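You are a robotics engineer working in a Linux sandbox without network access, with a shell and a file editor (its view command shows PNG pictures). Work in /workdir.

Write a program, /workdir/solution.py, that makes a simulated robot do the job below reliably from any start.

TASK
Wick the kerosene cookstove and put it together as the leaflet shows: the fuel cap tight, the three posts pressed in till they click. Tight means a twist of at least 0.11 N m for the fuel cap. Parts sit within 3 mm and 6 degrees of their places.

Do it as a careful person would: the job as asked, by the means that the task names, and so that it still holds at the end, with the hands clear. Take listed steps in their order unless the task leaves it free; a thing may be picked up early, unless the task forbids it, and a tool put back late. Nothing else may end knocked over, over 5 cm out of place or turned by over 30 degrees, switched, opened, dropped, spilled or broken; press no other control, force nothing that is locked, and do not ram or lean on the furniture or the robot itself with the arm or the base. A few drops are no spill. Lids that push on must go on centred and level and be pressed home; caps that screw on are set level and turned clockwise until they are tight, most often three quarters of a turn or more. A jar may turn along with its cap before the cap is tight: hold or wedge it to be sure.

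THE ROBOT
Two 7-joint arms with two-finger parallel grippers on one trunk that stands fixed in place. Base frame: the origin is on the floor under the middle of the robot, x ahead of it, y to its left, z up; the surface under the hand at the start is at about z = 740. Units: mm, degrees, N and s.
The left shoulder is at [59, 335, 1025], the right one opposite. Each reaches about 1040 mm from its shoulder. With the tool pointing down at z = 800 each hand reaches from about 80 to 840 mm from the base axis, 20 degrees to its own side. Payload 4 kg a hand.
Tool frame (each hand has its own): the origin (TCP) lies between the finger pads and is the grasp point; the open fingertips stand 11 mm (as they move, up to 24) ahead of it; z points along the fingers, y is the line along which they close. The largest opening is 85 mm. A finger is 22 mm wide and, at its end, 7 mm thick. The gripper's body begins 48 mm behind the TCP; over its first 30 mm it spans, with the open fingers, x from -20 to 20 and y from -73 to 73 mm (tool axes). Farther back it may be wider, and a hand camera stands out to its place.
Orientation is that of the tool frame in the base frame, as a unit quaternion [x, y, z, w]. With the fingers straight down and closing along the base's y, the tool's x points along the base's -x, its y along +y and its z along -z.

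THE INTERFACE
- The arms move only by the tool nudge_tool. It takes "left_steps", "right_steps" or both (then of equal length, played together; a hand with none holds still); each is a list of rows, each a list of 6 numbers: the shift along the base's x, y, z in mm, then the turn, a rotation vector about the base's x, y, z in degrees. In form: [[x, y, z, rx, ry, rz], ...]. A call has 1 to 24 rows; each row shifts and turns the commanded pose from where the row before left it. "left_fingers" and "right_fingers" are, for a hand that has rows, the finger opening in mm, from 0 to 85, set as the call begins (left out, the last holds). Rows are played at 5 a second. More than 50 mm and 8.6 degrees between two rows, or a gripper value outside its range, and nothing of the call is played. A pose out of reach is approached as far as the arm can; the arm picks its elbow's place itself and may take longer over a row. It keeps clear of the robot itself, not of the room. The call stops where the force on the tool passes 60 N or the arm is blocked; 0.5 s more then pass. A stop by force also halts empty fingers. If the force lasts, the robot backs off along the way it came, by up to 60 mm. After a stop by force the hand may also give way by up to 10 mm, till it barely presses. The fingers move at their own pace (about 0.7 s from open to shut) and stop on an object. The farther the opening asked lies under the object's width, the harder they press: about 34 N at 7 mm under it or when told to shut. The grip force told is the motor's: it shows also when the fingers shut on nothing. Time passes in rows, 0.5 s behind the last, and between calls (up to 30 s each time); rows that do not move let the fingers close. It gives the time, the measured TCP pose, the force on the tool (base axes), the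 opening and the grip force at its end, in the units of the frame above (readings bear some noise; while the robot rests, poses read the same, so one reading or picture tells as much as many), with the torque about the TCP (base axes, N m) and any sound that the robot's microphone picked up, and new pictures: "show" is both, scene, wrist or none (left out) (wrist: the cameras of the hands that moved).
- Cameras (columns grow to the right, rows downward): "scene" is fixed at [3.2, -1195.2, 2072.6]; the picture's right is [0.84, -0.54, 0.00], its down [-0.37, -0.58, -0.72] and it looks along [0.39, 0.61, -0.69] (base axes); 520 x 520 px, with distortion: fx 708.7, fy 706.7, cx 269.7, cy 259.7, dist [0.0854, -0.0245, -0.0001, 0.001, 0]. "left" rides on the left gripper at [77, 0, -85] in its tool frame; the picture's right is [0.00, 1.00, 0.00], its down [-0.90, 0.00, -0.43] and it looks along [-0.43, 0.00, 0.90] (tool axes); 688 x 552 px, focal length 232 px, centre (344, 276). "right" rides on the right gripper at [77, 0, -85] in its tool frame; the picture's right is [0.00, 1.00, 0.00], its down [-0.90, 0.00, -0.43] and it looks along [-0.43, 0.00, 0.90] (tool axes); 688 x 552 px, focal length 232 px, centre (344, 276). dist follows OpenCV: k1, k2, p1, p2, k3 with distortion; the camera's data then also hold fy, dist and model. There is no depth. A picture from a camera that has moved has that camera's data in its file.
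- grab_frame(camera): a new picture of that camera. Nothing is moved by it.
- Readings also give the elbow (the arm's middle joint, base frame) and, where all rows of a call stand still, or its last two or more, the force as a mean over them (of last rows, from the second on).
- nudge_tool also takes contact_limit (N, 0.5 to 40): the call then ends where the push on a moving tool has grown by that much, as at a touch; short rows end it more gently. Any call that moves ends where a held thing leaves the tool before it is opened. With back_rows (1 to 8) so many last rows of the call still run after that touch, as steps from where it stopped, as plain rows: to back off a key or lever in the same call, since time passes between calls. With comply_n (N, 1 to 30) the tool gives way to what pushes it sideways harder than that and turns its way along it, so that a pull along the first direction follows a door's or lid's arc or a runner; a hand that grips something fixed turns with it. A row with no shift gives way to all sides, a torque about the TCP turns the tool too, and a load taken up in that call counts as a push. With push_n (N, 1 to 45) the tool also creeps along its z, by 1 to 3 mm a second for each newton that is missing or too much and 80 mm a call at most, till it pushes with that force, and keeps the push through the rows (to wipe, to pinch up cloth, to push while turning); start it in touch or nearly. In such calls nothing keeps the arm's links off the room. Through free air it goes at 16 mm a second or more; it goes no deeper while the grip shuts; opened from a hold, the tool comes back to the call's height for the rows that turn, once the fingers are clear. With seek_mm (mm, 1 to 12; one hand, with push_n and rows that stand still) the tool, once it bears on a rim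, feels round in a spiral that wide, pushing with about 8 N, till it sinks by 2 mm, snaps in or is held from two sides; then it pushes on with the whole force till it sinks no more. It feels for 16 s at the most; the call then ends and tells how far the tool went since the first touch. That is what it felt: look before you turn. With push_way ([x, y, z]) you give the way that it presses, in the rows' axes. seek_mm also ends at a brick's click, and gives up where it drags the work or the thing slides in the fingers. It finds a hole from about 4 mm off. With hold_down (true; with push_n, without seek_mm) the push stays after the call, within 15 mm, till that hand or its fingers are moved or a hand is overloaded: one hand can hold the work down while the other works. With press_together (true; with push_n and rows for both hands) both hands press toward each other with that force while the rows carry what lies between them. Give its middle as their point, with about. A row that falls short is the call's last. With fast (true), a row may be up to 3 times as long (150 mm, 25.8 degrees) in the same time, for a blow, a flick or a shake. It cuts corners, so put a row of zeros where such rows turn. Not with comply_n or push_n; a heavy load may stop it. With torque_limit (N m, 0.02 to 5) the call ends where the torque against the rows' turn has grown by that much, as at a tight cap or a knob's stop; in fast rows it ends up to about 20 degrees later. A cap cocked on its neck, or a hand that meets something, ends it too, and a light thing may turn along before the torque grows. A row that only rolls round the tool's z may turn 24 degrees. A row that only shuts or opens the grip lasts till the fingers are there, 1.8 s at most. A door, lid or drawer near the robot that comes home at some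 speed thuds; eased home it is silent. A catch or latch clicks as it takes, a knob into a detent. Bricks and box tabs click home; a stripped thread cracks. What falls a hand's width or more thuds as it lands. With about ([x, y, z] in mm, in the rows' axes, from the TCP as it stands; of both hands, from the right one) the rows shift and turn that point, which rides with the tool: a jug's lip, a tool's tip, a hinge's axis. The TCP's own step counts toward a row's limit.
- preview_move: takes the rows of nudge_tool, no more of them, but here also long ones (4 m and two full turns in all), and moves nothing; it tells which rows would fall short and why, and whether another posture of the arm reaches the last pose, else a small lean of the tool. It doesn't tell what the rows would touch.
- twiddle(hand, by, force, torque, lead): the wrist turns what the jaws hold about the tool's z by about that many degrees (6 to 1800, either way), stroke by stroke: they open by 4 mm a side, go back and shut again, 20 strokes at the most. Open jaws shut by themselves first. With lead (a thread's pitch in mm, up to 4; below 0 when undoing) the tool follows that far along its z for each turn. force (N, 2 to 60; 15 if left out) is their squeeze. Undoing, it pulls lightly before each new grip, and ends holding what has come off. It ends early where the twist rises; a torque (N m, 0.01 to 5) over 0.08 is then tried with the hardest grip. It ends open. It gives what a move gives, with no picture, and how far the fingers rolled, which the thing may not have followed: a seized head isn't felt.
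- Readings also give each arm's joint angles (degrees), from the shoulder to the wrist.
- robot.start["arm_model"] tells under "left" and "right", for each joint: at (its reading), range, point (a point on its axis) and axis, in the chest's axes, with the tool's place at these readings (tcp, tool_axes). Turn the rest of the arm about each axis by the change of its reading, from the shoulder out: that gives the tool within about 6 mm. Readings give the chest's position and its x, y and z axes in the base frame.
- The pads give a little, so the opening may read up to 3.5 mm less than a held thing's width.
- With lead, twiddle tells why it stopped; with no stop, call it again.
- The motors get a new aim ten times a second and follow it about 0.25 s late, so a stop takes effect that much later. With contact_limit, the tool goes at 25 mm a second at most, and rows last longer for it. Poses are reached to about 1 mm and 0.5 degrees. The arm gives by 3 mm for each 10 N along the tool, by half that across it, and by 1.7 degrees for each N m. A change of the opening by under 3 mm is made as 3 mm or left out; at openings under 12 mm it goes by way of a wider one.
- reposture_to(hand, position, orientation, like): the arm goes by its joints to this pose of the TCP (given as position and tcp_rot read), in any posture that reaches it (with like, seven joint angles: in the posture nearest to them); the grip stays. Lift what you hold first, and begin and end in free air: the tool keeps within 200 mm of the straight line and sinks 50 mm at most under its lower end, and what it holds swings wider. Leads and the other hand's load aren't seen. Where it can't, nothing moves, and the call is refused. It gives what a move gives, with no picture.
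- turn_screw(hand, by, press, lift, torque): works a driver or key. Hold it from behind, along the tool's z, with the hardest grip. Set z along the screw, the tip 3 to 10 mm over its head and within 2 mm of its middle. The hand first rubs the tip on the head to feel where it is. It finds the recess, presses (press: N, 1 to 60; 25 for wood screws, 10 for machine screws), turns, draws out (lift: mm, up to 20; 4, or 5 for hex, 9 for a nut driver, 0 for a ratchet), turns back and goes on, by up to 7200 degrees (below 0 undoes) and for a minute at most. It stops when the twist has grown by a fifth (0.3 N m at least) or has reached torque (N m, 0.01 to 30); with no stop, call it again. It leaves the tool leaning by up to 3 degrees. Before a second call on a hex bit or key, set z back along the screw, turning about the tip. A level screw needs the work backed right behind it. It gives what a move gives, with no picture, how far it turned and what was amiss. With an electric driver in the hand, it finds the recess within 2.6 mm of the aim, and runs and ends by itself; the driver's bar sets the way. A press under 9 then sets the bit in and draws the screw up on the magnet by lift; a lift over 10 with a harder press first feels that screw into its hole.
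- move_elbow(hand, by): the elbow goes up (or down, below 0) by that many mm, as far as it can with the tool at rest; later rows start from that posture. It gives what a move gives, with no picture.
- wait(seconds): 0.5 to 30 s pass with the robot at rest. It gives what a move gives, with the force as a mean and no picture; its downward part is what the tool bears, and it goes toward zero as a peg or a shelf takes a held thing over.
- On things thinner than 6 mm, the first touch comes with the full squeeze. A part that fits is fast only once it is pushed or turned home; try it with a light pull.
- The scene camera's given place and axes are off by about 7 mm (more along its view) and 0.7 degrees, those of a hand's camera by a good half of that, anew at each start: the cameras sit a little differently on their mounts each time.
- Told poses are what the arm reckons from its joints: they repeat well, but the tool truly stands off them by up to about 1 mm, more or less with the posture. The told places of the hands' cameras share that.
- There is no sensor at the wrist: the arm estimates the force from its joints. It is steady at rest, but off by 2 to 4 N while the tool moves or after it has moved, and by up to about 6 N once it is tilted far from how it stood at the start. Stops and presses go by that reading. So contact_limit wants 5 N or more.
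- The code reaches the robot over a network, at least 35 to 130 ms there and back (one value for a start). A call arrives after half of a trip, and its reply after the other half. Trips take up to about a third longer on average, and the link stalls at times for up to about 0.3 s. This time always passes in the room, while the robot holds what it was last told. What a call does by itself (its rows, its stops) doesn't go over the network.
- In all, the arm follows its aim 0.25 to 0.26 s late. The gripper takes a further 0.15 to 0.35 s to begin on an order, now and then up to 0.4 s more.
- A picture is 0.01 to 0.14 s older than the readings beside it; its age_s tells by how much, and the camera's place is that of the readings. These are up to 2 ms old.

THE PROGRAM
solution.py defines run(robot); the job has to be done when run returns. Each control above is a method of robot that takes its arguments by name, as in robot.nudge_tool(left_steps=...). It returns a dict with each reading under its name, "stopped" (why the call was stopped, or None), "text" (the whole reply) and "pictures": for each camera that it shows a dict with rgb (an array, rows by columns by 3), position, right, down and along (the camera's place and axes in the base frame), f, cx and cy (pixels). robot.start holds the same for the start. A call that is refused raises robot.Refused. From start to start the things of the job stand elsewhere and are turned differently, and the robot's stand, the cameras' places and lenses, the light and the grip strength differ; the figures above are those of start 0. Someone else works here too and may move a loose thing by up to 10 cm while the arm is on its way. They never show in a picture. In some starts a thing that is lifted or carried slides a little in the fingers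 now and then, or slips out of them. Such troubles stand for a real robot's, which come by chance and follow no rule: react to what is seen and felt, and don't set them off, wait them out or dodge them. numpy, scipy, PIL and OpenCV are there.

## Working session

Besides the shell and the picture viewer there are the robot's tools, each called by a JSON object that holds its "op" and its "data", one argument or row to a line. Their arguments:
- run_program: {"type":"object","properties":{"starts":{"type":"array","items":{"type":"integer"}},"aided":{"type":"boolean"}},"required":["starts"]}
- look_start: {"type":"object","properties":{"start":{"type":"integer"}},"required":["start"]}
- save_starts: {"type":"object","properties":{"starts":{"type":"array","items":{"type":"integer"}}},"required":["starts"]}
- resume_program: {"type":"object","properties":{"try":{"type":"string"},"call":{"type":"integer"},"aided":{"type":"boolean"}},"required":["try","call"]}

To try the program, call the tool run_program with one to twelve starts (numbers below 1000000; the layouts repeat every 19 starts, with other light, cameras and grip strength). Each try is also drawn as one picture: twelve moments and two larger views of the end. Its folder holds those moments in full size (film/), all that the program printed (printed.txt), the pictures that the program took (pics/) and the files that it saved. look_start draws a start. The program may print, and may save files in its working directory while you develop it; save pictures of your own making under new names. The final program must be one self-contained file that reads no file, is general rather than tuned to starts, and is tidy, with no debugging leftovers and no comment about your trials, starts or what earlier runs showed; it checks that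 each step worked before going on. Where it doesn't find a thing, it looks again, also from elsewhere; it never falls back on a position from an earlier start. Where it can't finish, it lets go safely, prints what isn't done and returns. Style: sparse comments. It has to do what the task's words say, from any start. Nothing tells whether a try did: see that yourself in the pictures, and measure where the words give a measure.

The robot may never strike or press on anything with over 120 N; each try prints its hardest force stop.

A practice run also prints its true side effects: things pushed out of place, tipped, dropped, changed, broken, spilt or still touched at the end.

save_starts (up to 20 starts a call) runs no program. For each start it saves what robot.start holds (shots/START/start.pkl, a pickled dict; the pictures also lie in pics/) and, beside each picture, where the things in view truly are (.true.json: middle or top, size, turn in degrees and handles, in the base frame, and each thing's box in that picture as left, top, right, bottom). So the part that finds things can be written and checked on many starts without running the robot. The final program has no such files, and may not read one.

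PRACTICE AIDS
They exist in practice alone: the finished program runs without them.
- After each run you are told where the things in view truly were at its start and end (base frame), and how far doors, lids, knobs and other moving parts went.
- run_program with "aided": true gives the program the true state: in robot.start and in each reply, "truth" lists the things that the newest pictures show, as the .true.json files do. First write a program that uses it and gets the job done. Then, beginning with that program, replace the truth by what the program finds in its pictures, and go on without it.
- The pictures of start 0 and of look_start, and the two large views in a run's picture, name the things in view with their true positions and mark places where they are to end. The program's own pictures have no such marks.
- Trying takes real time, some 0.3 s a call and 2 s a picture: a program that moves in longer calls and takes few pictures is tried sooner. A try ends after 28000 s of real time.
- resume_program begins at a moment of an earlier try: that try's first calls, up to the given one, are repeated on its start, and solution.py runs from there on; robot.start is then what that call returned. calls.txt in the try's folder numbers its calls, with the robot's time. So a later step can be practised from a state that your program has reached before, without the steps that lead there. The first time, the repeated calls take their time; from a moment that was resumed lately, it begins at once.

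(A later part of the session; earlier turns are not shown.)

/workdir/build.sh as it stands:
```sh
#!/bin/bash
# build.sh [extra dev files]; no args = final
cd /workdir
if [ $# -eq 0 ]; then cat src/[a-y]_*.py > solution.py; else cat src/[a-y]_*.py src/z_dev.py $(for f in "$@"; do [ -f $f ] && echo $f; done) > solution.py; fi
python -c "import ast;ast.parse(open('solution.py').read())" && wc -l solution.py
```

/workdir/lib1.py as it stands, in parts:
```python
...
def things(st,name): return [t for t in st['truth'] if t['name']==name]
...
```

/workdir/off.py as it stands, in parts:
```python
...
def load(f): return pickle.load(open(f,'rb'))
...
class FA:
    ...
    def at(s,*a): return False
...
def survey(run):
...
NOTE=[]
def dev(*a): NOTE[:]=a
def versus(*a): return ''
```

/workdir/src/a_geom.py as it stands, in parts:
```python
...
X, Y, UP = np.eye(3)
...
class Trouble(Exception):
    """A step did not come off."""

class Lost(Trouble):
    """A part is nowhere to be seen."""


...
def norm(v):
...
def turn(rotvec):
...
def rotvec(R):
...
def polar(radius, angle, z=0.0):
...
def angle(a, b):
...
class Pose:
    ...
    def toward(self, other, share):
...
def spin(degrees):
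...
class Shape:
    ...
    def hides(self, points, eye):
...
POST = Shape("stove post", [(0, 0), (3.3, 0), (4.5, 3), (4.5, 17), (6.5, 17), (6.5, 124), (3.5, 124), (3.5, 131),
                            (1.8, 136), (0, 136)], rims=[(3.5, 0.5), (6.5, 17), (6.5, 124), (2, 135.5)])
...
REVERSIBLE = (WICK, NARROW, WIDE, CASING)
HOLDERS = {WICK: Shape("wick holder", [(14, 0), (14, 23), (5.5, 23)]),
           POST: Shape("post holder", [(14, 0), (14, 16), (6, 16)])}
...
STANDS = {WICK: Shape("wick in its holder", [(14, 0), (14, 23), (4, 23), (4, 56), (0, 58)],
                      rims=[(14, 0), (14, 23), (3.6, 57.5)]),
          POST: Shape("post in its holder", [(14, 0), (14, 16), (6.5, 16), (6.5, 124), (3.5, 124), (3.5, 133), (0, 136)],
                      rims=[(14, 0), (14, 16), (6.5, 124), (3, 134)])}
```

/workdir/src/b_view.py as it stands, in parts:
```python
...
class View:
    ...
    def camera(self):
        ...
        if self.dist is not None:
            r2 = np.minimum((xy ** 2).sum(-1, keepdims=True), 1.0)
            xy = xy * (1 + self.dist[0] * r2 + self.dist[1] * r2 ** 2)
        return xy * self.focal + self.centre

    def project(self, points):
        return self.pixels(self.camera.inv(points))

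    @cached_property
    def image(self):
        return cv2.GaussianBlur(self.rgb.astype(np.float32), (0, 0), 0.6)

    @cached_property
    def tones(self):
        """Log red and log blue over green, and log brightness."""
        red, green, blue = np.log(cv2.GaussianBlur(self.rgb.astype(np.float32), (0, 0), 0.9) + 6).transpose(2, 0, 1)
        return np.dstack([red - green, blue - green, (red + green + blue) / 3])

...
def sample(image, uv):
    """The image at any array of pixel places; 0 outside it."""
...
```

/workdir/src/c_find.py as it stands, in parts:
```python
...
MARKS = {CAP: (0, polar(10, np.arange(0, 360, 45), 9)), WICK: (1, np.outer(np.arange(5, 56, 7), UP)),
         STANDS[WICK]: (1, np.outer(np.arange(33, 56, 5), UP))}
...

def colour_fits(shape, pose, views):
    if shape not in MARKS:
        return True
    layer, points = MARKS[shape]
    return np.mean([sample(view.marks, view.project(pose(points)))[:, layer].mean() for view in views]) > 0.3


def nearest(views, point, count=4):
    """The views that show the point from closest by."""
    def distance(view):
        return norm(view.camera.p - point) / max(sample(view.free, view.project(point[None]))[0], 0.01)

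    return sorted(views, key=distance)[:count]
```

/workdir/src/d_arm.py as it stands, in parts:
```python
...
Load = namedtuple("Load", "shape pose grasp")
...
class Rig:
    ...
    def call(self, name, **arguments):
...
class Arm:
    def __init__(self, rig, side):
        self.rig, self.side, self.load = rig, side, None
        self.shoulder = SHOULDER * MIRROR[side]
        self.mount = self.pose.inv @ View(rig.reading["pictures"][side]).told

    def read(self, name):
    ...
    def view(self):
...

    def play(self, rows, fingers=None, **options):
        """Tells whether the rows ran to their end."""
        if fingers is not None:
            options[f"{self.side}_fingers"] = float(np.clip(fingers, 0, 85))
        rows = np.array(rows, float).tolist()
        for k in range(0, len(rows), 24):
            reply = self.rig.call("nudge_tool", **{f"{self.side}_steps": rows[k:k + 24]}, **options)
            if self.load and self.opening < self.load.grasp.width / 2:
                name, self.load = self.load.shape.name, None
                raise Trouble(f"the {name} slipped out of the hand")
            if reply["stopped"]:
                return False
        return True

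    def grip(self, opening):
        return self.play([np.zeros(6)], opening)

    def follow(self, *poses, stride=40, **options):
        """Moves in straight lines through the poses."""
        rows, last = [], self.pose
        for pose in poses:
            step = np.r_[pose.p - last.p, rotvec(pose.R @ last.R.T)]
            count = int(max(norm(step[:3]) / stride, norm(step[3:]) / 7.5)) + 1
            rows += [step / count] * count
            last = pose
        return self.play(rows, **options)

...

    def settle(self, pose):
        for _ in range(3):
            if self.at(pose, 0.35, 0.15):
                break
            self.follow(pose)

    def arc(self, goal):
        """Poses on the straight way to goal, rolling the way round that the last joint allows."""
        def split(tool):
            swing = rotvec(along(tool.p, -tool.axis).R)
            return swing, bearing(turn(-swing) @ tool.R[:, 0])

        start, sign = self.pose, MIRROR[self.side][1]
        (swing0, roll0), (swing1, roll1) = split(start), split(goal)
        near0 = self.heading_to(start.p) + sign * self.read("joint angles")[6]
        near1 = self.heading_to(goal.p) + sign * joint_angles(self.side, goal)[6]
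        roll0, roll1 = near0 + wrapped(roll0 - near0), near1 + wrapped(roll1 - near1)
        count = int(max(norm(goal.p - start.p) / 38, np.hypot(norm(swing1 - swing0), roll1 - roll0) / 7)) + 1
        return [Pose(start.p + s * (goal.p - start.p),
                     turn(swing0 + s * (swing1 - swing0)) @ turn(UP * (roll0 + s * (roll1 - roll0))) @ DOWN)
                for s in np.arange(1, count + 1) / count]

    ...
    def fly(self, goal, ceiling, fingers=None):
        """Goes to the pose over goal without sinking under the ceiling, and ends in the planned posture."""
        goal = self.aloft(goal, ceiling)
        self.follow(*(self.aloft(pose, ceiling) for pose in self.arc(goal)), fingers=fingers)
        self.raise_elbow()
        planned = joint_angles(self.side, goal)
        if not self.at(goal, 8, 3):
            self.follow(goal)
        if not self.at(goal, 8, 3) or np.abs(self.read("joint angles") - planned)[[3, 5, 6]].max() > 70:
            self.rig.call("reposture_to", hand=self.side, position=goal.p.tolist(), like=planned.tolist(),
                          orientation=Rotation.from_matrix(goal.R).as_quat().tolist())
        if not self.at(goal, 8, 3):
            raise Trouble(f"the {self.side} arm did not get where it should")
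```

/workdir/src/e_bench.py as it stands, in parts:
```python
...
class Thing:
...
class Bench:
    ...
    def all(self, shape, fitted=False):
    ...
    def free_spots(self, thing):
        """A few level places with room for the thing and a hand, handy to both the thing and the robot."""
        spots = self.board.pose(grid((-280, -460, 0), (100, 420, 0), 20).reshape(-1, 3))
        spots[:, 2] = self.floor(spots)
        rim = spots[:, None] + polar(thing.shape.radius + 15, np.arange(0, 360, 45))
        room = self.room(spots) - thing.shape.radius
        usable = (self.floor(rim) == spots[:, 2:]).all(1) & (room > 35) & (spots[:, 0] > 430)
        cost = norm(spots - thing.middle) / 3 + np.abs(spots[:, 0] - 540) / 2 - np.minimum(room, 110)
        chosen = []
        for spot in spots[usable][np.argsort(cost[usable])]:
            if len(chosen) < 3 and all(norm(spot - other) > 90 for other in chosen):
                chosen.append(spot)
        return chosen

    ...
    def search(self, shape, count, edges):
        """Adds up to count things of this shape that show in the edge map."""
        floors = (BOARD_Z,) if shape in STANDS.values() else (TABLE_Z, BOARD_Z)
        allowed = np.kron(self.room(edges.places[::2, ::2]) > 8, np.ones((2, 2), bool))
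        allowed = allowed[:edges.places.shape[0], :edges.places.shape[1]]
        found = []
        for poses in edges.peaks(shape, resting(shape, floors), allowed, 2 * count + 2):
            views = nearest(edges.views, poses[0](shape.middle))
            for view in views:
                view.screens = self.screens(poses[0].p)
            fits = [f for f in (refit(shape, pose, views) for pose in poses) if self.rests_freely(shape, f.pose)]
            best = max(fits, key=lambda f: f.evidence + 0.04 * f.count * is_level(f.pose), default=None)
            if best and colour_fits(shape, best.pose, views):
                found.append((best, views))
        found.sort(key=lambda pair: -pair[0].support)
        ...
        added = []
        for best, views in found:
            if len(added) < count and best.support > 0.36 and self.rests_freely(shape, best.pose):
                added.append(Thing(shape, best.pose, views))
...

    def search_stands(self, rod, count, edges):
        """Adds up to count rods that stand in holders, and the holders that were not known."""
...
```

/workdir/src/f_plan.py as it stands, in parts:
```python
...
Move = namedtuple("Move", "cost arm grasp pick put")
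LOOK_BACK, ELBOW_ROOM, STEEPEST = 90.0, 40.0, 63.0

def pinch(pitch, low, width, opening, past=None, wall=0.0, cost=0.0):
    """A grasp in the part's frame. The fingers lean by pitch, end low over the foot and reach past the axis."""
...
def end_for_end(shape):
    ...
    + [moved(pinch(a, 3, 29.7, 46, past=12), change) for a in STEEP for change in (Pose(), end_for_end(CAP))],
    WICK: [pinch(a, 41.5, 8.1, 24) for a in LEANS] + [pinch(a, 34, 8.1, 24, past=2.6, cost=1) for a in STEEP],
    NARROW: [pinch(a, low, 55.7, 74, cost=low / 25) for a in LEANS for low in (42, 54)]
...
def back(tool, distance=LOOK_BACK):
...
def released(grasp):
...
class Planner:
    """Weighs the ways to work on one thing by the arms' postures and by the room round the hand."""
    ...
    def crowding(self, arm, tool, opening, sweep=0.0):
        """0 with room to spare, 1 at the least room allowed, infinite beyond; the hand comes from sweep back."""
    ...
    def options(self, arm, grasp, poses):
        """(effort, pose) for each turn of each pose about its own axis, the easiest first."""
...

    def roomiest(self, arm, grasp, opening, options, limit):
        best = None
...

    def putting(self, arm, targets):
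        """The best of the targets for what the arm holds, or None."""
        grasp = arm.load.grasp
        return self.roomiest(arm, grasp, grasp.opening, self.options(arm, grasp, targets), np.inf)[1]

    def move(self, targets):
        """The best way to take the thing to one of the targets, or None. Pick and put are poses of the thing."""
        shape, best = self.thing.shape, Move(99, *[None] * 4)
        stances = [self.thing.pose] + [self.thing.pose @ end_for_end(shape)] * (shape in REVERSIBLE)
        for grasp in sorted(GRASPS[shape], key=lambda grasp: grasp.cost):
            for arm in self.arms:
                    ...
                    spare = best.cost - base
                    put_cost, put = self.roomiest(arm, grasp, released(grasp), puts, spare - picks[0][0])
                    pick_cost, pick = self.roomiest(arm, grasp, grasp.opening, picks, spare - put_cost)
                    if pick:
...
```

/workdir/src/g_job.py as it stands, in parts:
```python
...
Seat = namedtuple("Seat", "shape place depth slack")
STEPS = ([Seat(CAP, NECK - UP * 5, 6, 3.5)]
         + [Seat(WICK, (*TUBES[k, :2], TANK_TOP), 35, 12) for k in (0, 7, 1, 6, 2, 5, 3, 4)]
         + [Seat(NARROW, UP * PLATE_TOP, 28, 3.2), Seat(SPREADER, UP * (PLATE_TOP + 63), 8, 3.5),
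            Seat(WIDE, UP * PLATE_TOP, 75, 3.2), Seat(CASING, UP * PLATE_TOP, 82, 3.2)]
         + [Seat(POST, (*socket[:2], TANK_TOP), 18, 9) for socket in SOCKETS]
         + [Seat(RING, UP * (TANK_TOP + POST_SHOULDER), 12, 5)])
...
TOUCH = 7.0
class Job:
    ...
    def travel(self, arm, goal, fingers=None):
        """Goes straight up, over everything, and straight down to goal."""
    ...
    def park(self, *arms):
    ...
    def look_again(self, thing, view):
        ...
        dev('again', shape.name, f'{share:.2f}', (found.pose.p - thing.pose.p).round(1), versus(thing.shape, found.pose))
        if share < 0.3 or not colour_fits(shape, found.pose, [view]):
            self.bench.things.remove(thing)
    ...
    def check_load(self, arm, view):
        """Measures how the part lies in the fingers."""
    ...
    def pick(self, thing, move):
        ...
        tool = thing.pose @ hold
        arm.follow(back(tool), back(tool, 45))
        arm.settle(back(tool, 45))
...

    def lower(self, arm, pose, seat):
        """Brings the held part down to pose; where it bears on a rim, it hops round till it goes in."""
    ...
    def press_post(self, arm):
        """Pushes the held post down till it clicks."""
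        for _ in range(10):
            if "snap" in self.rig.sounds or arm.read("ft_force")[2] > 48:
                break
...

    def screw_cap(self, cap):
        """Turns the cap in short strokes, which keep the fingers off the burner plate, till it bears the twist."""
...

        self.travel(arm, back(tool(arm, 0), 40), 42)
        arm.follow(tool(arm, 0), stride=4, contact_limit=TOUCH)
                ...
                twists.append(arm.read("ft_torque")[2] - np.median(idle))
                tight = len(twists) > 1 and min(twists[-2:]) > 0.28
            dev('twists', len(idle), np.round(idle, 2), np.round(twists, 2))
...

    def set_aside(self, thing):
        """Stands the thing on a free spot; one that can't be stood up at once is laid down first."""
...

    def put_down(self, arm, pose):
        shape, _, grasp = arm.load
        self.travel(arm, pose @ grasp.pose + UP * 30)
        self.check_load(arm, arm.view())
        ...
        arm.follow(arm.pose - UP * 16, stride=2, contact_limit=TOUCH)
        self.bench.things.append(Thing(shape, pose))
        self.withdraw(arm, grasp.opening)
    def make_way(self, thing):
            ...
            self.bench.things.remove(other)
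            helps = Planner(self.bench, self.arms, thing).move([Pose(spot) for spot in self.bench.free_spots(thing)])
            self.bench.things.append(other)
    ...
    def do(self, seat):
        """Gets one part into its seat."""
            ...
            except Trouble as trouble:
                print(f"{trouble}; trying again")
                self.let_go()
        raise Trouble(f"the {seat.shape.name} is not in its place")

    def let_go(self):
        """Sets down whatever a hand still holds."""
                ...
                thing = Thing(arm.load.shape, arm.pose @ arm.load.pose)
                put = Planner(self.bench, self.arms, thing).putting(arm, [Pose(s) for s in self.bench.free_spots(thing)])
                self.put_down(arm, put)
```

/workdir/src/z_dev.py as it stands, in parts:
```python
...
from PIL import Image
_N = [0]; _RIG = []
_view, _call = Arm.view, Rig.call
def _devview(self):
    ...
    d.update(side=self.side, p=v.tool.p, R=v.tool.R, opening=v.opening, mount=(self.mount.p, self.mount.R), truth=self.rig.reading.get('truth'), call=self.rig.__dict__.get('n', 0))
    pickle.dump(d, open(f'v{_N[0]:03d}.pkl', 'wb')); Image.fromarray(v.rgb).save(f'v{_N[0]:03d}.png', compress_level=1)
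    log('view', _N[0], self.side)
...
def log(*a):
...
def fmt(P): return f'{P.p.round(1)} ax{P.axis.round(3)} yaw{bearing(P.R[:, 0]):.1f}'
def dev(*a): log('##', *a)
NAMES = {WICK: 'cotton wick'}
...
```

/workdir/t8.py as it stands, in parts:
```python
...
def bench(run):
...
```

View /workdir/v/a.png

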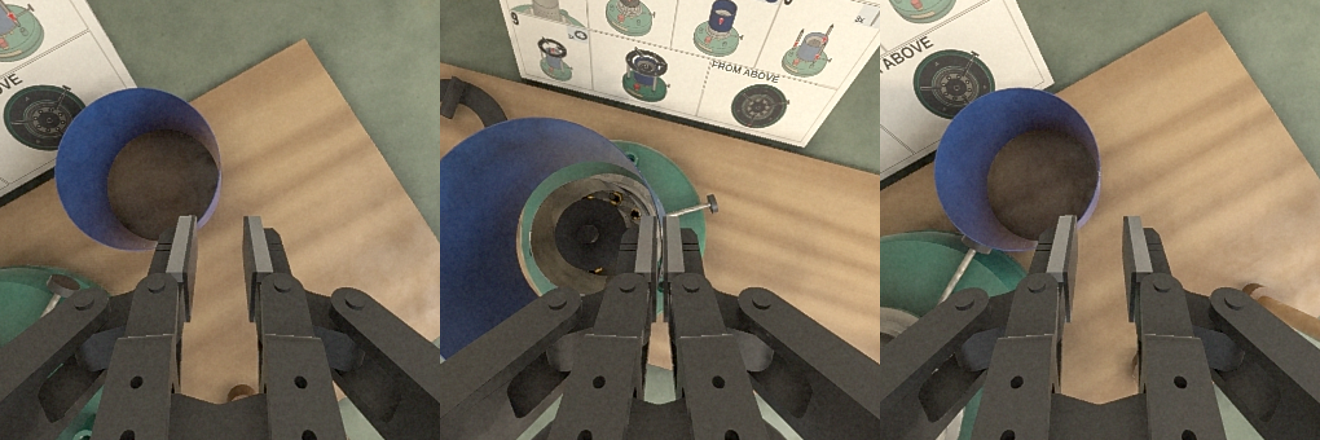

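```bash
cd /workdir && python - <<'E'
def edit(f,*pairs):
    s=open(f).read()
    for a,b in pairs:
        if isinstance(a,tuple):
            i=s.index(a[0]); j=s.index(a[1],i) if a[1] else len(s); s=s[:i]+b+s[j:]
        else:
            assert a in s,(f,a); s=s.replace(a,b)
    open(f,'w').write(s)
import inspect
open('ed.py','w').write('''def edit(f,*pairs):
    f='/workdir/src/'+f; s=open(f).read()
    for a,b in pairs:
        if isinstance(a,tuple):
            i=s.index(a[0]); j=s.index(a[1],i) if a[1] else len(s); s=s[:i]+b+s[j:]
        else:
            assert a in s,(f,a); s=s.replace(a,b)
    open(f,'w').write(s)
''')
E
python - <<'E'
from ed import edit
edit('d_arm.py',
('''        self.mount = self.pose.inv''','''        self.aim = self.pose
        self.mount = self.pose.inv'''),
(('    def play(self','    def grip('),'''    def play(self, rows, fingers=None, **options):
        """Tells whether the rows ran to their end, and keeps track of the commanded pose."""
        if fingers is not None:
            options[f"{self.side}_fingers"] = float(np.clip(fingers, 0, 85))
        rows = np.array(rows, float)
        for chunk in np.split(rows, range(24, len(rows), 24)):
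            stopped = self.rig.call("nudge_tool", **{f"{self.side}_steps": chunk.tolist()}, **options)["stopped"]
            for row in chunk:
                self.aim = Pose(self.aim.p + row[:3], turn(row[3:]) @ self.aim.R)
            dev('aim', (self.pose.p - self.aim.p).round(1), rotvec(self.pose.R @ self.aim.R.T).round(1), quiet=True)
            if stopped or "push_n" in options:
                self.aim = self.pose
            elif chunk.any() and self.at(self.aim, 2.5, 2):
                self.aim = self.aim.toward(self.pose, 0.35)
            if self.load and self.opening < max(1.0, self.load.grasp.width - 5):
                shape, self.load = self.load.shape, None
                raise Slipped(f"the {shape.name} slipped out of the hand", shape, self.pose.p)
            if stopped:
                return False
        return True

'''),
("rows, last = [], self.pose","rows, last = [], self.aim"),
(('    def settle(','    def arc('),'''    def settle(self, pose):
        for _ in range(2):
            if not self.at(pose, 0.8, 0.4):
                self.follow(pose)

'''),
('''quat().tolist())
''','''quat().tolist())
            self.aim = self.pose
'''))
edit('a_geom.py',('''class Lost(''','''class Slipped(Trouble):
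    """A part has left the fingers."""

    def __init__(self, message, shape, place):
        super().__init__(message)
        self.shape, self.place = shape, place


class Lost('''))
edit('f_plan.py',
("LOOK_BACK, ELBOW_ROOM, STEEPEST = 90.0,","LOOK_BACK, ELBOW_ROOM, STEEPEST = 55.0,"),
(('    def roomiest(','    def putting('),'''    def roomiest(self, arm, grasp, options, limit, picking=False):
        """The cheapest option under limit. To pick, the hand comes along its axis; else it goes straight up or down."""
        best, opening = None, grasp.opening if picking else released(grasp)
        for effort, pose in options:
            if effort >= limit:
                break
            tool = pose @ grasp.pose
            cost = effort + 1.5 * self.crowding(arm, tool, opening, LOOK_BACK * picking)
            if cost < limit and all(self.crowding(arm, tool + UP * h, opening) < np.inf for h in (20, 55)):
                limit, best = cost, pose
        return (limit, best) if best else (np.inf, None)

'''),
("self.roomiest(arm, grasp, grasp.opening, self.options(arm, grasp, targets), np.inf)","self.roomiest(arm, grasp, self.options(arm, grasp, targets), np.inf)"),
("self.roomiest(arm, grasp, released(grasp), puts,","self.roomiest(arm, grasp, puts,"),
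("self.roomiest(arm, grasp, grasp.opening, picks, spare - put_cost)","self.roomiest(arm, grasp, picks, spare - put_cost, picking=True)"),
("pinch(a, 41.5, 8.1, 24)","pinch(a, 41.5, 8, 24)"),("pinch(a, 34, 8.1,","pinch(a, 34, 8,"),("55.7","55"),("4.8, 20","3.8, 20"),("13.2","13.6"),("29.7","30"))
edit('e_bench.py',
("np.abs(spots[:, 0] - 540) / 2 - np.minimum(room, 110)","np.abs(spots[:, 0] - 520) - np.minimum(room, 110)"),
("best.support > 0.36 and","best.support > (0.28 if shape in STANDS.values() else 0.36) and"),
(('    def search_stands(',None),'''    def empty_holders(self, rod):
        return [holder for holder in self.all(HOLDERS[rod])
                if all(norm(thing.pose.p - holder.pose.p) > 10 for thing in self.all(rod))]

    def search_stands(self, rod, count, edges):
        """Adds the rods that stand in known holders, and up to count more with their holders."""
        for holder in self.empty_holders(rod):
            views = [view for view in nearest(edges.views, holder.middle, 3) if view.shows(holder.middle)]
            if views and colour_fits(STANDS[rod], holder.pose, views):
                self.things.append(Thing(rod, holder.pose))
        for stand in self.search(STANDS[rod], count, edges):
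            stand.shape = rod
            self.things.append(Thing(HOLDERS[rod], stand.pose))
'''))
edit('b_view.py',('''    @cached_property
    def image(''','''    def shows(self, point):
        """Whether the point is in plain sight, from not too far aside."""
        return sample(self.free, self.project(point[None]))[0] > 0.5 and angle(self.camera.p - point, UP) < 45

    @cached_property
    def image('''))
edit('c_find.py',(('def colour_fits(','def nearest('),'''def colour_fits(shape, pose, views):
    """Whether the shape's colour shows. A post is a mirror, and is told by the dark hole that it hides."""
    if shape is STANDS[POST]:
        spots = pose([UP * 16, *polar(10, np.arange(0, 360, 45), 16)])
        light = np.array([sample(view.tones, view.project(spots))[:, 2] for view in views])
        dev('hole', np.round(np.median(light[:, 1:], 1) - light[:, 0], 2), quiet=True)
        return np.mean(np.median(light[:, 1:], 1) - light[:, 0]) < 0.45
    if shape not in MARKS:
        return True
    layer, points = MARKS[shape]
    return np.mean([sample(view.marks, view.project(pose(points)))[:, layer].mean() for view in views]) > 0.3


'''))
edit('g_job.py',
("if share < 0.3 or not","if share < (0.12 if shape in STANDS.values() else 0.3) or not"),
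(('        arm.follow(back(tool), back(tool, 45))','    def lower('),'''        arm.follow(back(tool, LOOK_BACK - 8))
        if arm.follow(tool, stride=4, contact_limit=TOUCH) or arm.at(tool, 2.5, 2):
            arm.settle(tool)
            arm.grip(0)
        self.bench.things.remove(thing)
        if arm.opening < 1 or abs(arm.opening - grasp.width) > 3:
            self.withdraw(arm, grasp.opening)
            raise Trouble(f"the fingers missed the {thing.shape.name}")
        arm.load = Load(thing.shape, grasp.pose.inv, grasp)

    def withdraw(self, arm, opening):
        arm.load = None
        arm.grip(opening)
        arm.follow(arm.aim + UP * 25, stride=10)
        arm.follow(arm.aim + UP * 40)

'''),
(('        for _ in range(10):\n            if "snap"','    def screw_cap'),'''        for force in (18, 25, 32, None):
            if "snap" in self.rig.sounds:
                return
            if force:
                arm.play([np.zeros(6)] * 4, push_n=force, push_way=[0, 0, -1])
        raise Trouble("the post does not click")

'''),
("tight = len(twists) > 1 and min(twists[-2:]) > 0.28","tight = np.sum(np.array(twists[-5:]) > 0.28) >= 3"),
(('    def set_aside(','    def put_down('),'''    def rests_for(self, thing):
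        """Where the thing may be stood: a rod in a holder, anything else on a free spot."""
        if thing.shape in HOLDERS:
            return [holder.pose for holder in self.bench.empty_holders(thing.shape)]
        return [Pose(spot) for spot in self.bench.free_spots(thing)]

    def set_aside(self, thing):
        """Stands the thing up elsewhere. One that is upside down is first laid so that it can be stood up."""
        shape, rests = thing.shape, self.rests_for(thing)
        planner = Planner(self.bench, self.arms, thing)
        move = planner.move(rests)
        if not move and rests and thing.pose.tilt > 110:
            on_side = Pose(UP * shape.radius, turn(Y * 90)) @ Pose(-shape.middle)
            lying = [rests[0] @ spin(a) @ on_side for a in range(0, 360, 20)]
            move = planner.move([pose for pose in lying if planner.ease(pose, rests) < 2.5])
        if move:
            self.pick(thing, move)
            self.put_down(move.arm, move.put)
        return bool(move)

'''),
(('        self.travel(arm, pose @ grasp.pose + UP * 30)','        self.bench.things.append(Thing(shape, pose))'),'''        depth = HOLDERS[shape].height if shape in HOLDERS else 0
        self.travel(arm, pose @ grasp.pose + UP * (depth + 25))
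        self.check_load(arm, arm.view())
        self.lower(arm, pose, Seat(shape, None, depth + 4, 9))
'''),
(".move([Pose(spot) for spot in self.bench.free_spots(thing)])",".move(self.rests_for(thing))"),
("putting(arm, [Pose(s) for s in self.bench.free_spots(thing)])","putting(arm, self.rests_for(thing))"),
('''                print(f"{trouble}; trying again")
''','''                print(f"{trouble}; trying again")
                if isinstance(trouble, Slipped):
                    self.last_seen[trouble.shape] = trouble.place
'''),
("self.travel(arm, back(tool(arm, 0), 40), 42)","self.travel(arm, back(tool(arm, 0), 30), 42)"),
)
edit('f_plan.py',('''    def move(self, targets):
        """The best way to take the thing to one of the targets, or None. Pick and put are poses of the thing."""
        shape, best = self.thing.shape, Move(99, *[None] * 4)
        stances = [self.thing.pose] + [self.thing.pose @ end_for_end(shape)] * (shape in REVERSIBLE)
''','''    def move(self, targets, start=None, limit=99):
        """The best way to take the thing to one of the targets, or None. Pick and put are poses of the thing."""
        shape, start, best = self.thing.shape, start or self.thing.pose, Move(limit, *[None] * 4)
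        stances = [start] + [start @ end_for_end(shape)] * (shape in REVERSIBLE)
'''))
edit('g_job.py',("if planner.ease(pose, rests) < 2.5]","if planner.move(rests[:1], pose, 4)]"))
edit('z_dev.py',("def dev(*a): log('##', *a)","def dev(*a, quiet=False): log('#-' if quiet else '##', *a)"),
("    pickle.dump(d, open(f'v{_N","""    ld = self.load; job = _JOB[0] if _JOB else None
    d['load'] = ld and (ld.shape.name, ld.pose.p, ld.pose.R, ld.grasp.width)
    if job and job.bench: d['things'] = [(t.shape.name, t.pose.p, t.pose.R, t.fitted) for t in job.bench.things]; d['stove'] = (job.stoves[self].p, job.stoves[self].R)
    pickle.dump(d, open(f'v{_N"""),
("_N = [0];","""_JOB = []; _init = Job.__init__
def _devinit(self, robot): _init(self, robot); _JOB[:] = [self]
Job.__init__ = _devinit
_N = [0];"""))
E
sed -i 's/def dev(\*a): NOTE\[:\]=a/def dev(*a,**k): NOTE[:]=a/' off.py
cat > t10.py <<'E'
from off import *
# hole darkness for empty and occupied post holders
for run,S,occ,emp,idx in (('014_start28',(625,-10),(2,),(0,1),range(70,84)),('014_start18',(725,90),(),(0,1,2),range(71,82)),('014_start5',(675,90),(0,1,2),(),(6,7,8,9,10,15,16,17,18,57,58,59,60,64))):
    V=views('runs/'+run,idx)
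    for k in range(3):
        p=Pose((S[0]-110,S[1]-160-60*k,752)); W=[v for v in V.values() if v.shows(p(UP*8))]
        colour_fits(STANDS[POST],p,W); print(run,k,'occ' if k in occ else 'emp',NOTE[1])
E
python t10.py
```

```text
014_start28 0 emp [1.57 1.73 1.87 1.3  1.69 1.8  1.26 1.33 2.08 1.54]
014_start28 1 emp [1.97 1.96 1.9  1.68 1.67 1.9  1.64 2.08 1.88]
014_start28 2 occ [-0.08  0.18 -0.04 -0.02  0.05  0.34  0.17  0.1   0.08 -0.1 ]
014_start18 0 emp [1.85 1.68 1.76 1.79 1.83 1.61 1.39]
014_start18 1 emp [1.75 1.9  1.87 1.78 1.54]
014_start18 2 emp [1.78 1.86 1.81 1.79 1.69]
014_start5 0 occ [ 0.35  0.03  0.29  0.24  0.17  0.11 -0.07  0.21  0.34  0.28 -0.06]
014_start5 1 occ [0.31 0.28 0.12 0.06 0.3  0.33 0.3  0.1 ]
014_start5 2 occ [0.39 0.22 0.07 0.05 0.34 0.37 0.3  0.19]
```

```bash
cd /workdir && sed -i 's/- light\[:, 0\]) < 0.45/- light[:, 0]) < 0.8/' src/c_find.py && cat > src/h_run.py <<'E'


def run(robot):
    job, todo = Job(robot), list(STEPS)
    try:
        job.survey()
        while todo:
            job.do(todo[0])
            todo.pop(0)
    except (Trouble, robot.Refused) as trouble:
        print(f"Stopped: {trouble}. Not done: {', '.join(seat.shape.name for seat in todo)}.")
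    try:
        job.let_go()
        job.park(*job.arms)
    except (Trouble, robot.Refused) as trouble:
        print(f"The hands are not parked: {trouble}.")
E
./build.sh dev
```

```text
1424 solution.py
```

{"op": "run_program", "data": {
  "starts": [22,37,31,34,32,20],
  "aided": true
}}

```text
start 22: the program ran to its end; ended at 75 s after 44 calls; force stops 0; side effects: none; picture: runs/015_start22/film.png
truly, at the start (base frame, mm): cotton wick middle [545.0, 55.0, 781.0], turned -90.0 degrees; cotton wick middle [545.0, 103.0, 781.0], turned -90.0 degrees; cotton wick middle [545.0, 151.0, 781.0], turned -90.0 degrees; cotton wick middle [545.0, 199.0, 781.0], turned -90.0 degrees; cotton wick middle [497.0, 55.0, 781.0], turned -90.0 degrees; cotton wick middle [497.0, 103.0, 781.0], turned -90.0 degrees; cotton wick middle [497.0, 151.0, 781.0], turned -90.0 degrees; cotton wick middle [497.0, 199.0, 781.0], turned -90.0 degrees; narrow flame sleeve middle [482.0, -464.0, 787.0], turned 114.0 degrees; flame spreader middle [571.0, -401.0, 764.0], turned -180.0 degrees; wide flame sleeve middle [774.0, -443.0, 793.0], turned -101.0 degrees; burner casing middle [728.0, -305.0, 799.0], turned -90.0 degrees; pot ring middle [685.0, 150.0, 764.0], turned -90.0 degrees; fuel cap middle [545.0, -556.0, 749.0], turned 100.0 degrees; stove post middle [515.0, -270.0, 820.0], turned -90.0 degrees; stove post middle [515.0, -330.0, 820.0], turned -90.0 degrees
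truly, at the end (base frame, mm): cotton wick middle [545.0, 55.0, 781.0], turned -90.0 degrees; cotton wick middle [545.0, 103.0, 781.0], turned -90.0 degrees; cotton wick middle [545.0, 151.0, 781.0], turned -90.0 degrees; cotton wick middle [545.0, 199.0, 781.0], turned -90.0 degrees; cotton wick middle [497.0, 55.0, 781.0], turned -90.0 degrees; cotton wick middle [497.0, 103.0, 781.0], turned -90.0 degrees; cotton wick middle [497.0, 151.0, 781.0], turned -90.0 degrees; cotton wick middle [497.0, 199.0, 781.0], turned -90.0 degrees; narrow flame sleeve middle [482.0, -464.0, 787.0], turned 114.0 degrees; flame spreader middle [571.0, -401.0, 764.0], turned -180.0 degrees; wide flame sleeve middle [774.0, -443.0, 793.0], turned -101.0 degrees; burner casing middle [728.0, -305.0, 799.0], turned -90.0 degrees; pot ring middle [685.0, 150.0, 764.0], turned -90.0 degrees; fuel cap middle [545.0, -556.0, 749.0], turned 100.0 degrees; stove post middle [515.0, -270.0, 820.0], turned -90.0 degrees; stove post middle [515.0, -330.0, 820.0], turned -90.0 degrees
the fuel cap is out of reach; trying again
the fuel cap is out of reach; trying again
the fuel cap is out of reach; trying again
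the fuel cap is out of reach; trying again
the fuel cap is out of reach; trying again
the fuel cap is out of reach; trying again
the fuel cap is out of reach; trying again
the fuel cap is out of reach; trying again
Stopped: the fuel cap is not in its place. Not done: fuel cap, wick, wick, wick, wick, wick, wick, wick, wick, narrow flame sleeve, flame spreader, wide flame sleeve, burner casing, stove post, stove post, stove post, pot ring.

start 37: the program ran to its end; ended at 839 s after 544 calls; force stops 0; side effects: none; picture: runs/015_start37/film.png
truly, at the start (base frame, mm): cotton wick middle [645.0, 255.0, 781.0], turned -90.0 degrees; cotton wick middle [645.0, 303.0, 781.0], turned -90.0 degrees; cotton wick middle [645.0, 351.0, 781.0], turned -90.0 degrees; cotton wick middle [645.0, 399.0, 781.0], turned -90.0 degrees; cotton wick middle [597.0, 255.0, 781.0], turned -90.0 degrees; cotton wick middle [597.0, 303.0, 781.0], turned -90.0 degrees; cotton wick middle [597.0, 351.0, 781.0], turned -90.0 degrees; cotton wick middle [597.0, 399.0, 781.0], turned -90.0 degrees; narrow flame sleeve middle [683.0, -105.0, 787.0], turned 89.0 degrees; flame spreader middle [695.0, -195.0, 764.0], turned -109.0 degrees; wide flame sleeve middle [897.0, -315.0, 788.0], turned 1.0 degrees; burner casing middle [828.0, -105.0, 799.0], turned -90.0 degrees; pot ring middle [785.0, 350.0, 764.0], turned -90.0 degrees; fuel cap middle [878.0, -207.0, 761.0], turned -172.0 degrees; stove post middle [615.0, -70.0, 820.0], turned -90.0 degrees; stove post middle [615.0, -130.0, 820.0], turned -90.0 degrees
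truly, at the end (base frame, mm): flame spreader middle [726.0, 90.0, 917.0], turned -170.0 degrees; wide flame sleeve middle [725.0, 90.0, 883.0], turned 32.0 degrees; burner casing middle [724.0, 90.0, 889.0], turned -76.0 degrees; pot ring middle [726.0, 90.0, 949.0], turned -90.0 degrees; fuel cap middle [635.0, 90.0, 834.0], turned -51.0 degrees; stove post middle [808.0, 90.0, 881.0], turned 15.0 degrees; stove post middle [684.0, 162.0, 881.0], turned -72.0 degrees; stove post middle [683.0, 18.0, 881.0], turned -102.0 degrees

start 31: the program ran to its end; ended at 1067 s after 723 calls; force stops 0; side effects: none; picture: runs/015_start31/film.png
truly, at the start (base frame, mm): cotton wick middle [645.0, 205.0, 781.0], turned -90.0 degrees; cotton wick middle [645.0, 253.0, 781.0], turned -90.0 degrees; cotton wick middle [645.0, 301.0, 781.0], turned -90.0 degrees; cotton wick middle [645.0, 349.0, 781.0], turned -90.0 degrees; cotton wick middle [597.0, 205.0, 781.0], turned -90.0 degrees; cotton wick middle [597.0, 253.0, 781.0], turned -90.0 degrees; cotton wick middle [597.0, 301.0, 781.0], turned -90.0 degrees; cotton wick middle [597.0, 349.0, 781.0], turned -90.0 degrees; narrow flame sleeve middle [673.0, -136.0, 787.0], turned 28.0 degrees; flame spreader middle [585.0, -309.0, 764.0], turned 95.0 degrees; wide flame sleeve middle [806.0, -352.0, 793.0], turned 25.0 degrees; burner casing middle [828.0, -155.0, 799.0], turned -90.0 degrees; pot ring middle [785.0, 300.0, 764.0], turned -90.0 degrees; fuel cap middle [699.0, -372.0, 755.0], turned 149.0 degrees; stove post middle [615.0, -120.0, 820.0], turned -90.0 degrees; stove post middle [615.0, -180.0, 820.0], turned -90.0 degrees
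truly, at the end (base frame, mm): cotton wick middle [750.0, 15.0, 841.0], turned -121.0 degrees; cotton wick middle [725.0, 4.0, 841.0], turned -122.0 degrees; cotton wick middle [699.0, 15.0, 841.0], turned -47.0 degrees; cotton wick middle [689.0, 41.0, 841.0], turned 136.0 degrees; cotton wick middle [761.0, 40.0, 841.0], turned -137.0 degrees; cotton wick middle [750.0, 65.0, 841.0], turned 164.0 degrees; cotton wick middle [725.0, 77.0, 841.0], turned -62.0 degrees; narrow flame sleeve middle [725.0, 41.0, 877.0], turned 73.0 degrees; flame spreader middle [725.0, 41.0, 917.0], turned 58.0 degrees; wide flame sleeve middle [724.0, 41.0, 883.0], turned 87.0 degrees; burner casing middle [725.0, 39.0, 889.0], turned -86.0 degrees; pot ring middle [785.0, 300.0, 764.0], turned -90.0 degrees; fuel cap middle [635.0, 41.0, 834.0], turned 38.0 degrees; stove post middle [646.0, -145.0, 771.0], turned -136.0 degrees; stove post middle [808.0, 40.0, 881.0], turned -46.0 degrees; stove post middle [684.0, 113.0, 881.0], turned -117.0 degrees
the burner casing does not go in; trying again
the post does not click; trying again
the fingers missed the stove post; trying again
the fingers missed the stove post; trying again
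the fingers missed the stove post; trying again
the fingers missed the stove post; trying again
the fingers missed the stove post; trying again
the fingers missed the stove post; trying again
the fingers missed the stove post; trying again
the fingers missed the stove post; trying again
the fingers missed the stove post; trying again
Stopped: the stove post is not in its place. Not done: stove post, pot ring.

start 34: the program ran to its end; ended at 759 s after 494 calls; force stops 0; side effects: none; picture: runs/015_start34/film.png
truly, at the start (base frame, mm): cotton wick middle [645.0, 205.0, 781.0], turned -90.0 degrees; cotton wick middle [645.0, 253.0, 781.0], turned -90.0 degrees; cotton wick middle [645.0, 301.0, 781.0], turned -90.0 degrees; cotton wick middle [645.0, 349.0, 781.0], turned -90.0 degrees; cotton wick middle [597.0, 205.0, 781.0], turned -90.0 degrees; cotton wick middle [597.0, 253.0, 781.0], turned -90.0 degrees; cotton wick middle [597.0, 301.0, 781.0], turned -90.0 degrees; cotton wick middle [597.0, 349.0, 781.0], turned -90.0 degrees; narrow flame sleeve middle [715.0, -140.0, 787.0], turned -90.0 degrees; flame spreader middle [899.0, -308.0, 761.0], turned 119.0 degrees; wide flame sleeve middle [718.0, -379.0, 790.0], turned -171.0 degrees; burner casing middle [828.0, -155.0, 799.0], turned -90.0 degrees; pot ring middle [785.0, 300.0, 764.0], turned -90.0 degrees; fuel cap middle [593.0, -337.0, 761.0], turned -149.0 degrees; stove post middle [615.0, -120.0, 820.0], turned -90.0 degrees; stove post middle [615.0, -180.0, 820.0], turned -90.0 degrees
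truly, at the end (base frame, mm): flame spreader middle [725.0, 40.0, 917.0], turned -168.0 degrees; wide flame sleeve middle [725.0, 41.0, 883.0], turned -179.0 degrees; burner casing middle [724.0, 40.0, 889.0], turned -75.0 degrees; pot ring middle [726.0, 40.0, 949.0], turned -90.0 degrees; fuel cap middle [635.0, 41.0, 834.0], turned 1.0 degrees; stove post middle [808.0, 40.0, 881.0], turned -46.0 degrees; stove post middle [683.0, 113.0, 881.0], turned -32.0 degrees; stove post middle [683.0, -31.0, 881.0], turned -116.0 degrees

start 32: the program ran to its end; ended at 685 s after 429 calls; force stops 0; side effects: none; picture: runs/015_start32/film.png
truly, at the start (base frame, mm): cotton wick middle [545.0, 55.0, 781.0], turned -90.0 degrees; cotton wick middle [545.0, 103.0, 781.0], turned -90.0 degrees; cotton wick middle [545.0, 151.0, 781.0], turned -90.0 degrees; cotton wick middle [545.0, 199.0, 781.0], turned -90.0 degrees; cotton wick middle [497.0, 55.0, 781.0], turned -90.0 degrees; cotton wick middle [497.0, 103.0, 781.0], turned -90.0 degrees; cotton wick middle [497.0, 151.0, 781.0], turned -90.0 degrees; cotton wick middle [497.0, 199.0, 781.0], turned -90.0 degrees; narrow flame sleeve middle [413.0, -152.0, 767.0], turned 95.0 degrees; flame spreader middle [603.0, -281.0, 764.0], turned 128.0 degrees; wide flame sleeve middle [734.0, -470.0, 793.0], turned 94.0 degrees; burner casing middle [728.0, -305.0, 799.0], turned -90.0 degrees; pot ring middle [703.0, 248.0, 764.0], turned 118.0 degrees; fuel cap middle [653.0, -497.0, 761.0], turned -114.0 degrees; stove post middle [515.0, -270.0, 820.0], turned -90.0 degrees; stove post middle [515.0, -330.0, 820.0], turned -90.0 degrees
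truly, at the end (base frame, mm): cotton wick middle [662.0, -110.0, 841.0], turned -180.0 degrees; narrow flame sleeve middle [625.0, -110.0, 877.0], turned -165.0 degrees; flame spreader middle [625.0, -110.0, 917.0], turned -174.0 degrees; wide flame sleeve middle [626.0, -111.0, 883.0], turned 139.0 degrees; burner casing middle [624.0, -111.0, 889.0], turned -90.0 degrees; pot ring middle [626.0, -110.0, 949.0], turned 150.0 degrees; fuel cap middle [535.0, -110.0, 834.0], turned 69.0 degrees; stove post middle [708.0, -110.0, 881.0], turned -147.0 degrees; stove post middle [584.0, -38.0, 881.0], turned -47.0 degrees; stove post middle [584.0, -182.0, 881.0], turned -30.0 degrees

start 20: the program ran to its end; ended at 731 s after 443 calls; force stops 0; side effects: none; picture: runs/015_start20/film.png
truly, at the start (base frame, mm): cotton wick middle [595.0, 205.0, 781.0], turned -90.0 degrees; cotton wick middle [595.0, 253.0, 781.0], turned -90.0 degrees; cotton wick middle [595.0, 301.0, 781.0], turned -90.0 degrees; cotton wick middle [595.0, 349.0, 781.0], turned -90.0 degrees; cotton wick middle [547.0, 205.0, 781.0], turned -90.0 degrees; cotton wick middle [547.0, 253.0, 781.0], turned -90.0 degrees; cotton wick middle [547.0, 301.0, 781.0], turned -90.0 degrees; cotton wick middle [547.0, 349.0, 781.0], turned -90.0 degrees; narrow flame sleeve middle [588.0, -332.0, 787.0], turned 91.0 degrees; flame spreader middle [669.0, -312.0, 764.0], turned -167.0 degrees; wide flame sleeve middle [797.0, -337.0, 793.0], turned 164.0 degrees; burner casing middle [778.0, -155.0, 799.0], turned -90.0 degrees; pot ring middle [735.0, 300.0, 764.0], turned -90.0 degrees; fuel cap middle [509.0, -264.0, 756.0], turned -62.0 degrees; stove post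 middle [565.0, -120.0, 820.0], turned -90.0 degrees; stove post middle [565.0, -180.0, 820.0], turned -90.0 degrees
truly, at the end (base frame, mm): cotton wick middle [701.0, 14.0, 841.0], turned 165.0 degrees; narrow flame sleeve middle [675.0, 40.0, 877.0], turned 61.0 degrees; flame spreader middle [675.0, 40.0, 917.0], turned 163.0 degrees; wide flame sleeve middle [674.0, 39.0, 883.0], turned -132.0 degrees; burner casing middle [674.0, 40.0, 889.0], turned -85.0 degrees; pot ring middle [675.0, 40.0, 949.0], turned -90.0 degrees; fuel cap middle [585.0, 40.0, 834.0], turned 123.0 degrees; stove post middle [758.0, 40.0, 881.0], turned -15.0 degrees; stove post middle [633.0, 112.0, 881.0], turned -55.0 degrees; stove post middle [634.0, -32.0, 881.0], turned -117.0 degrees
```

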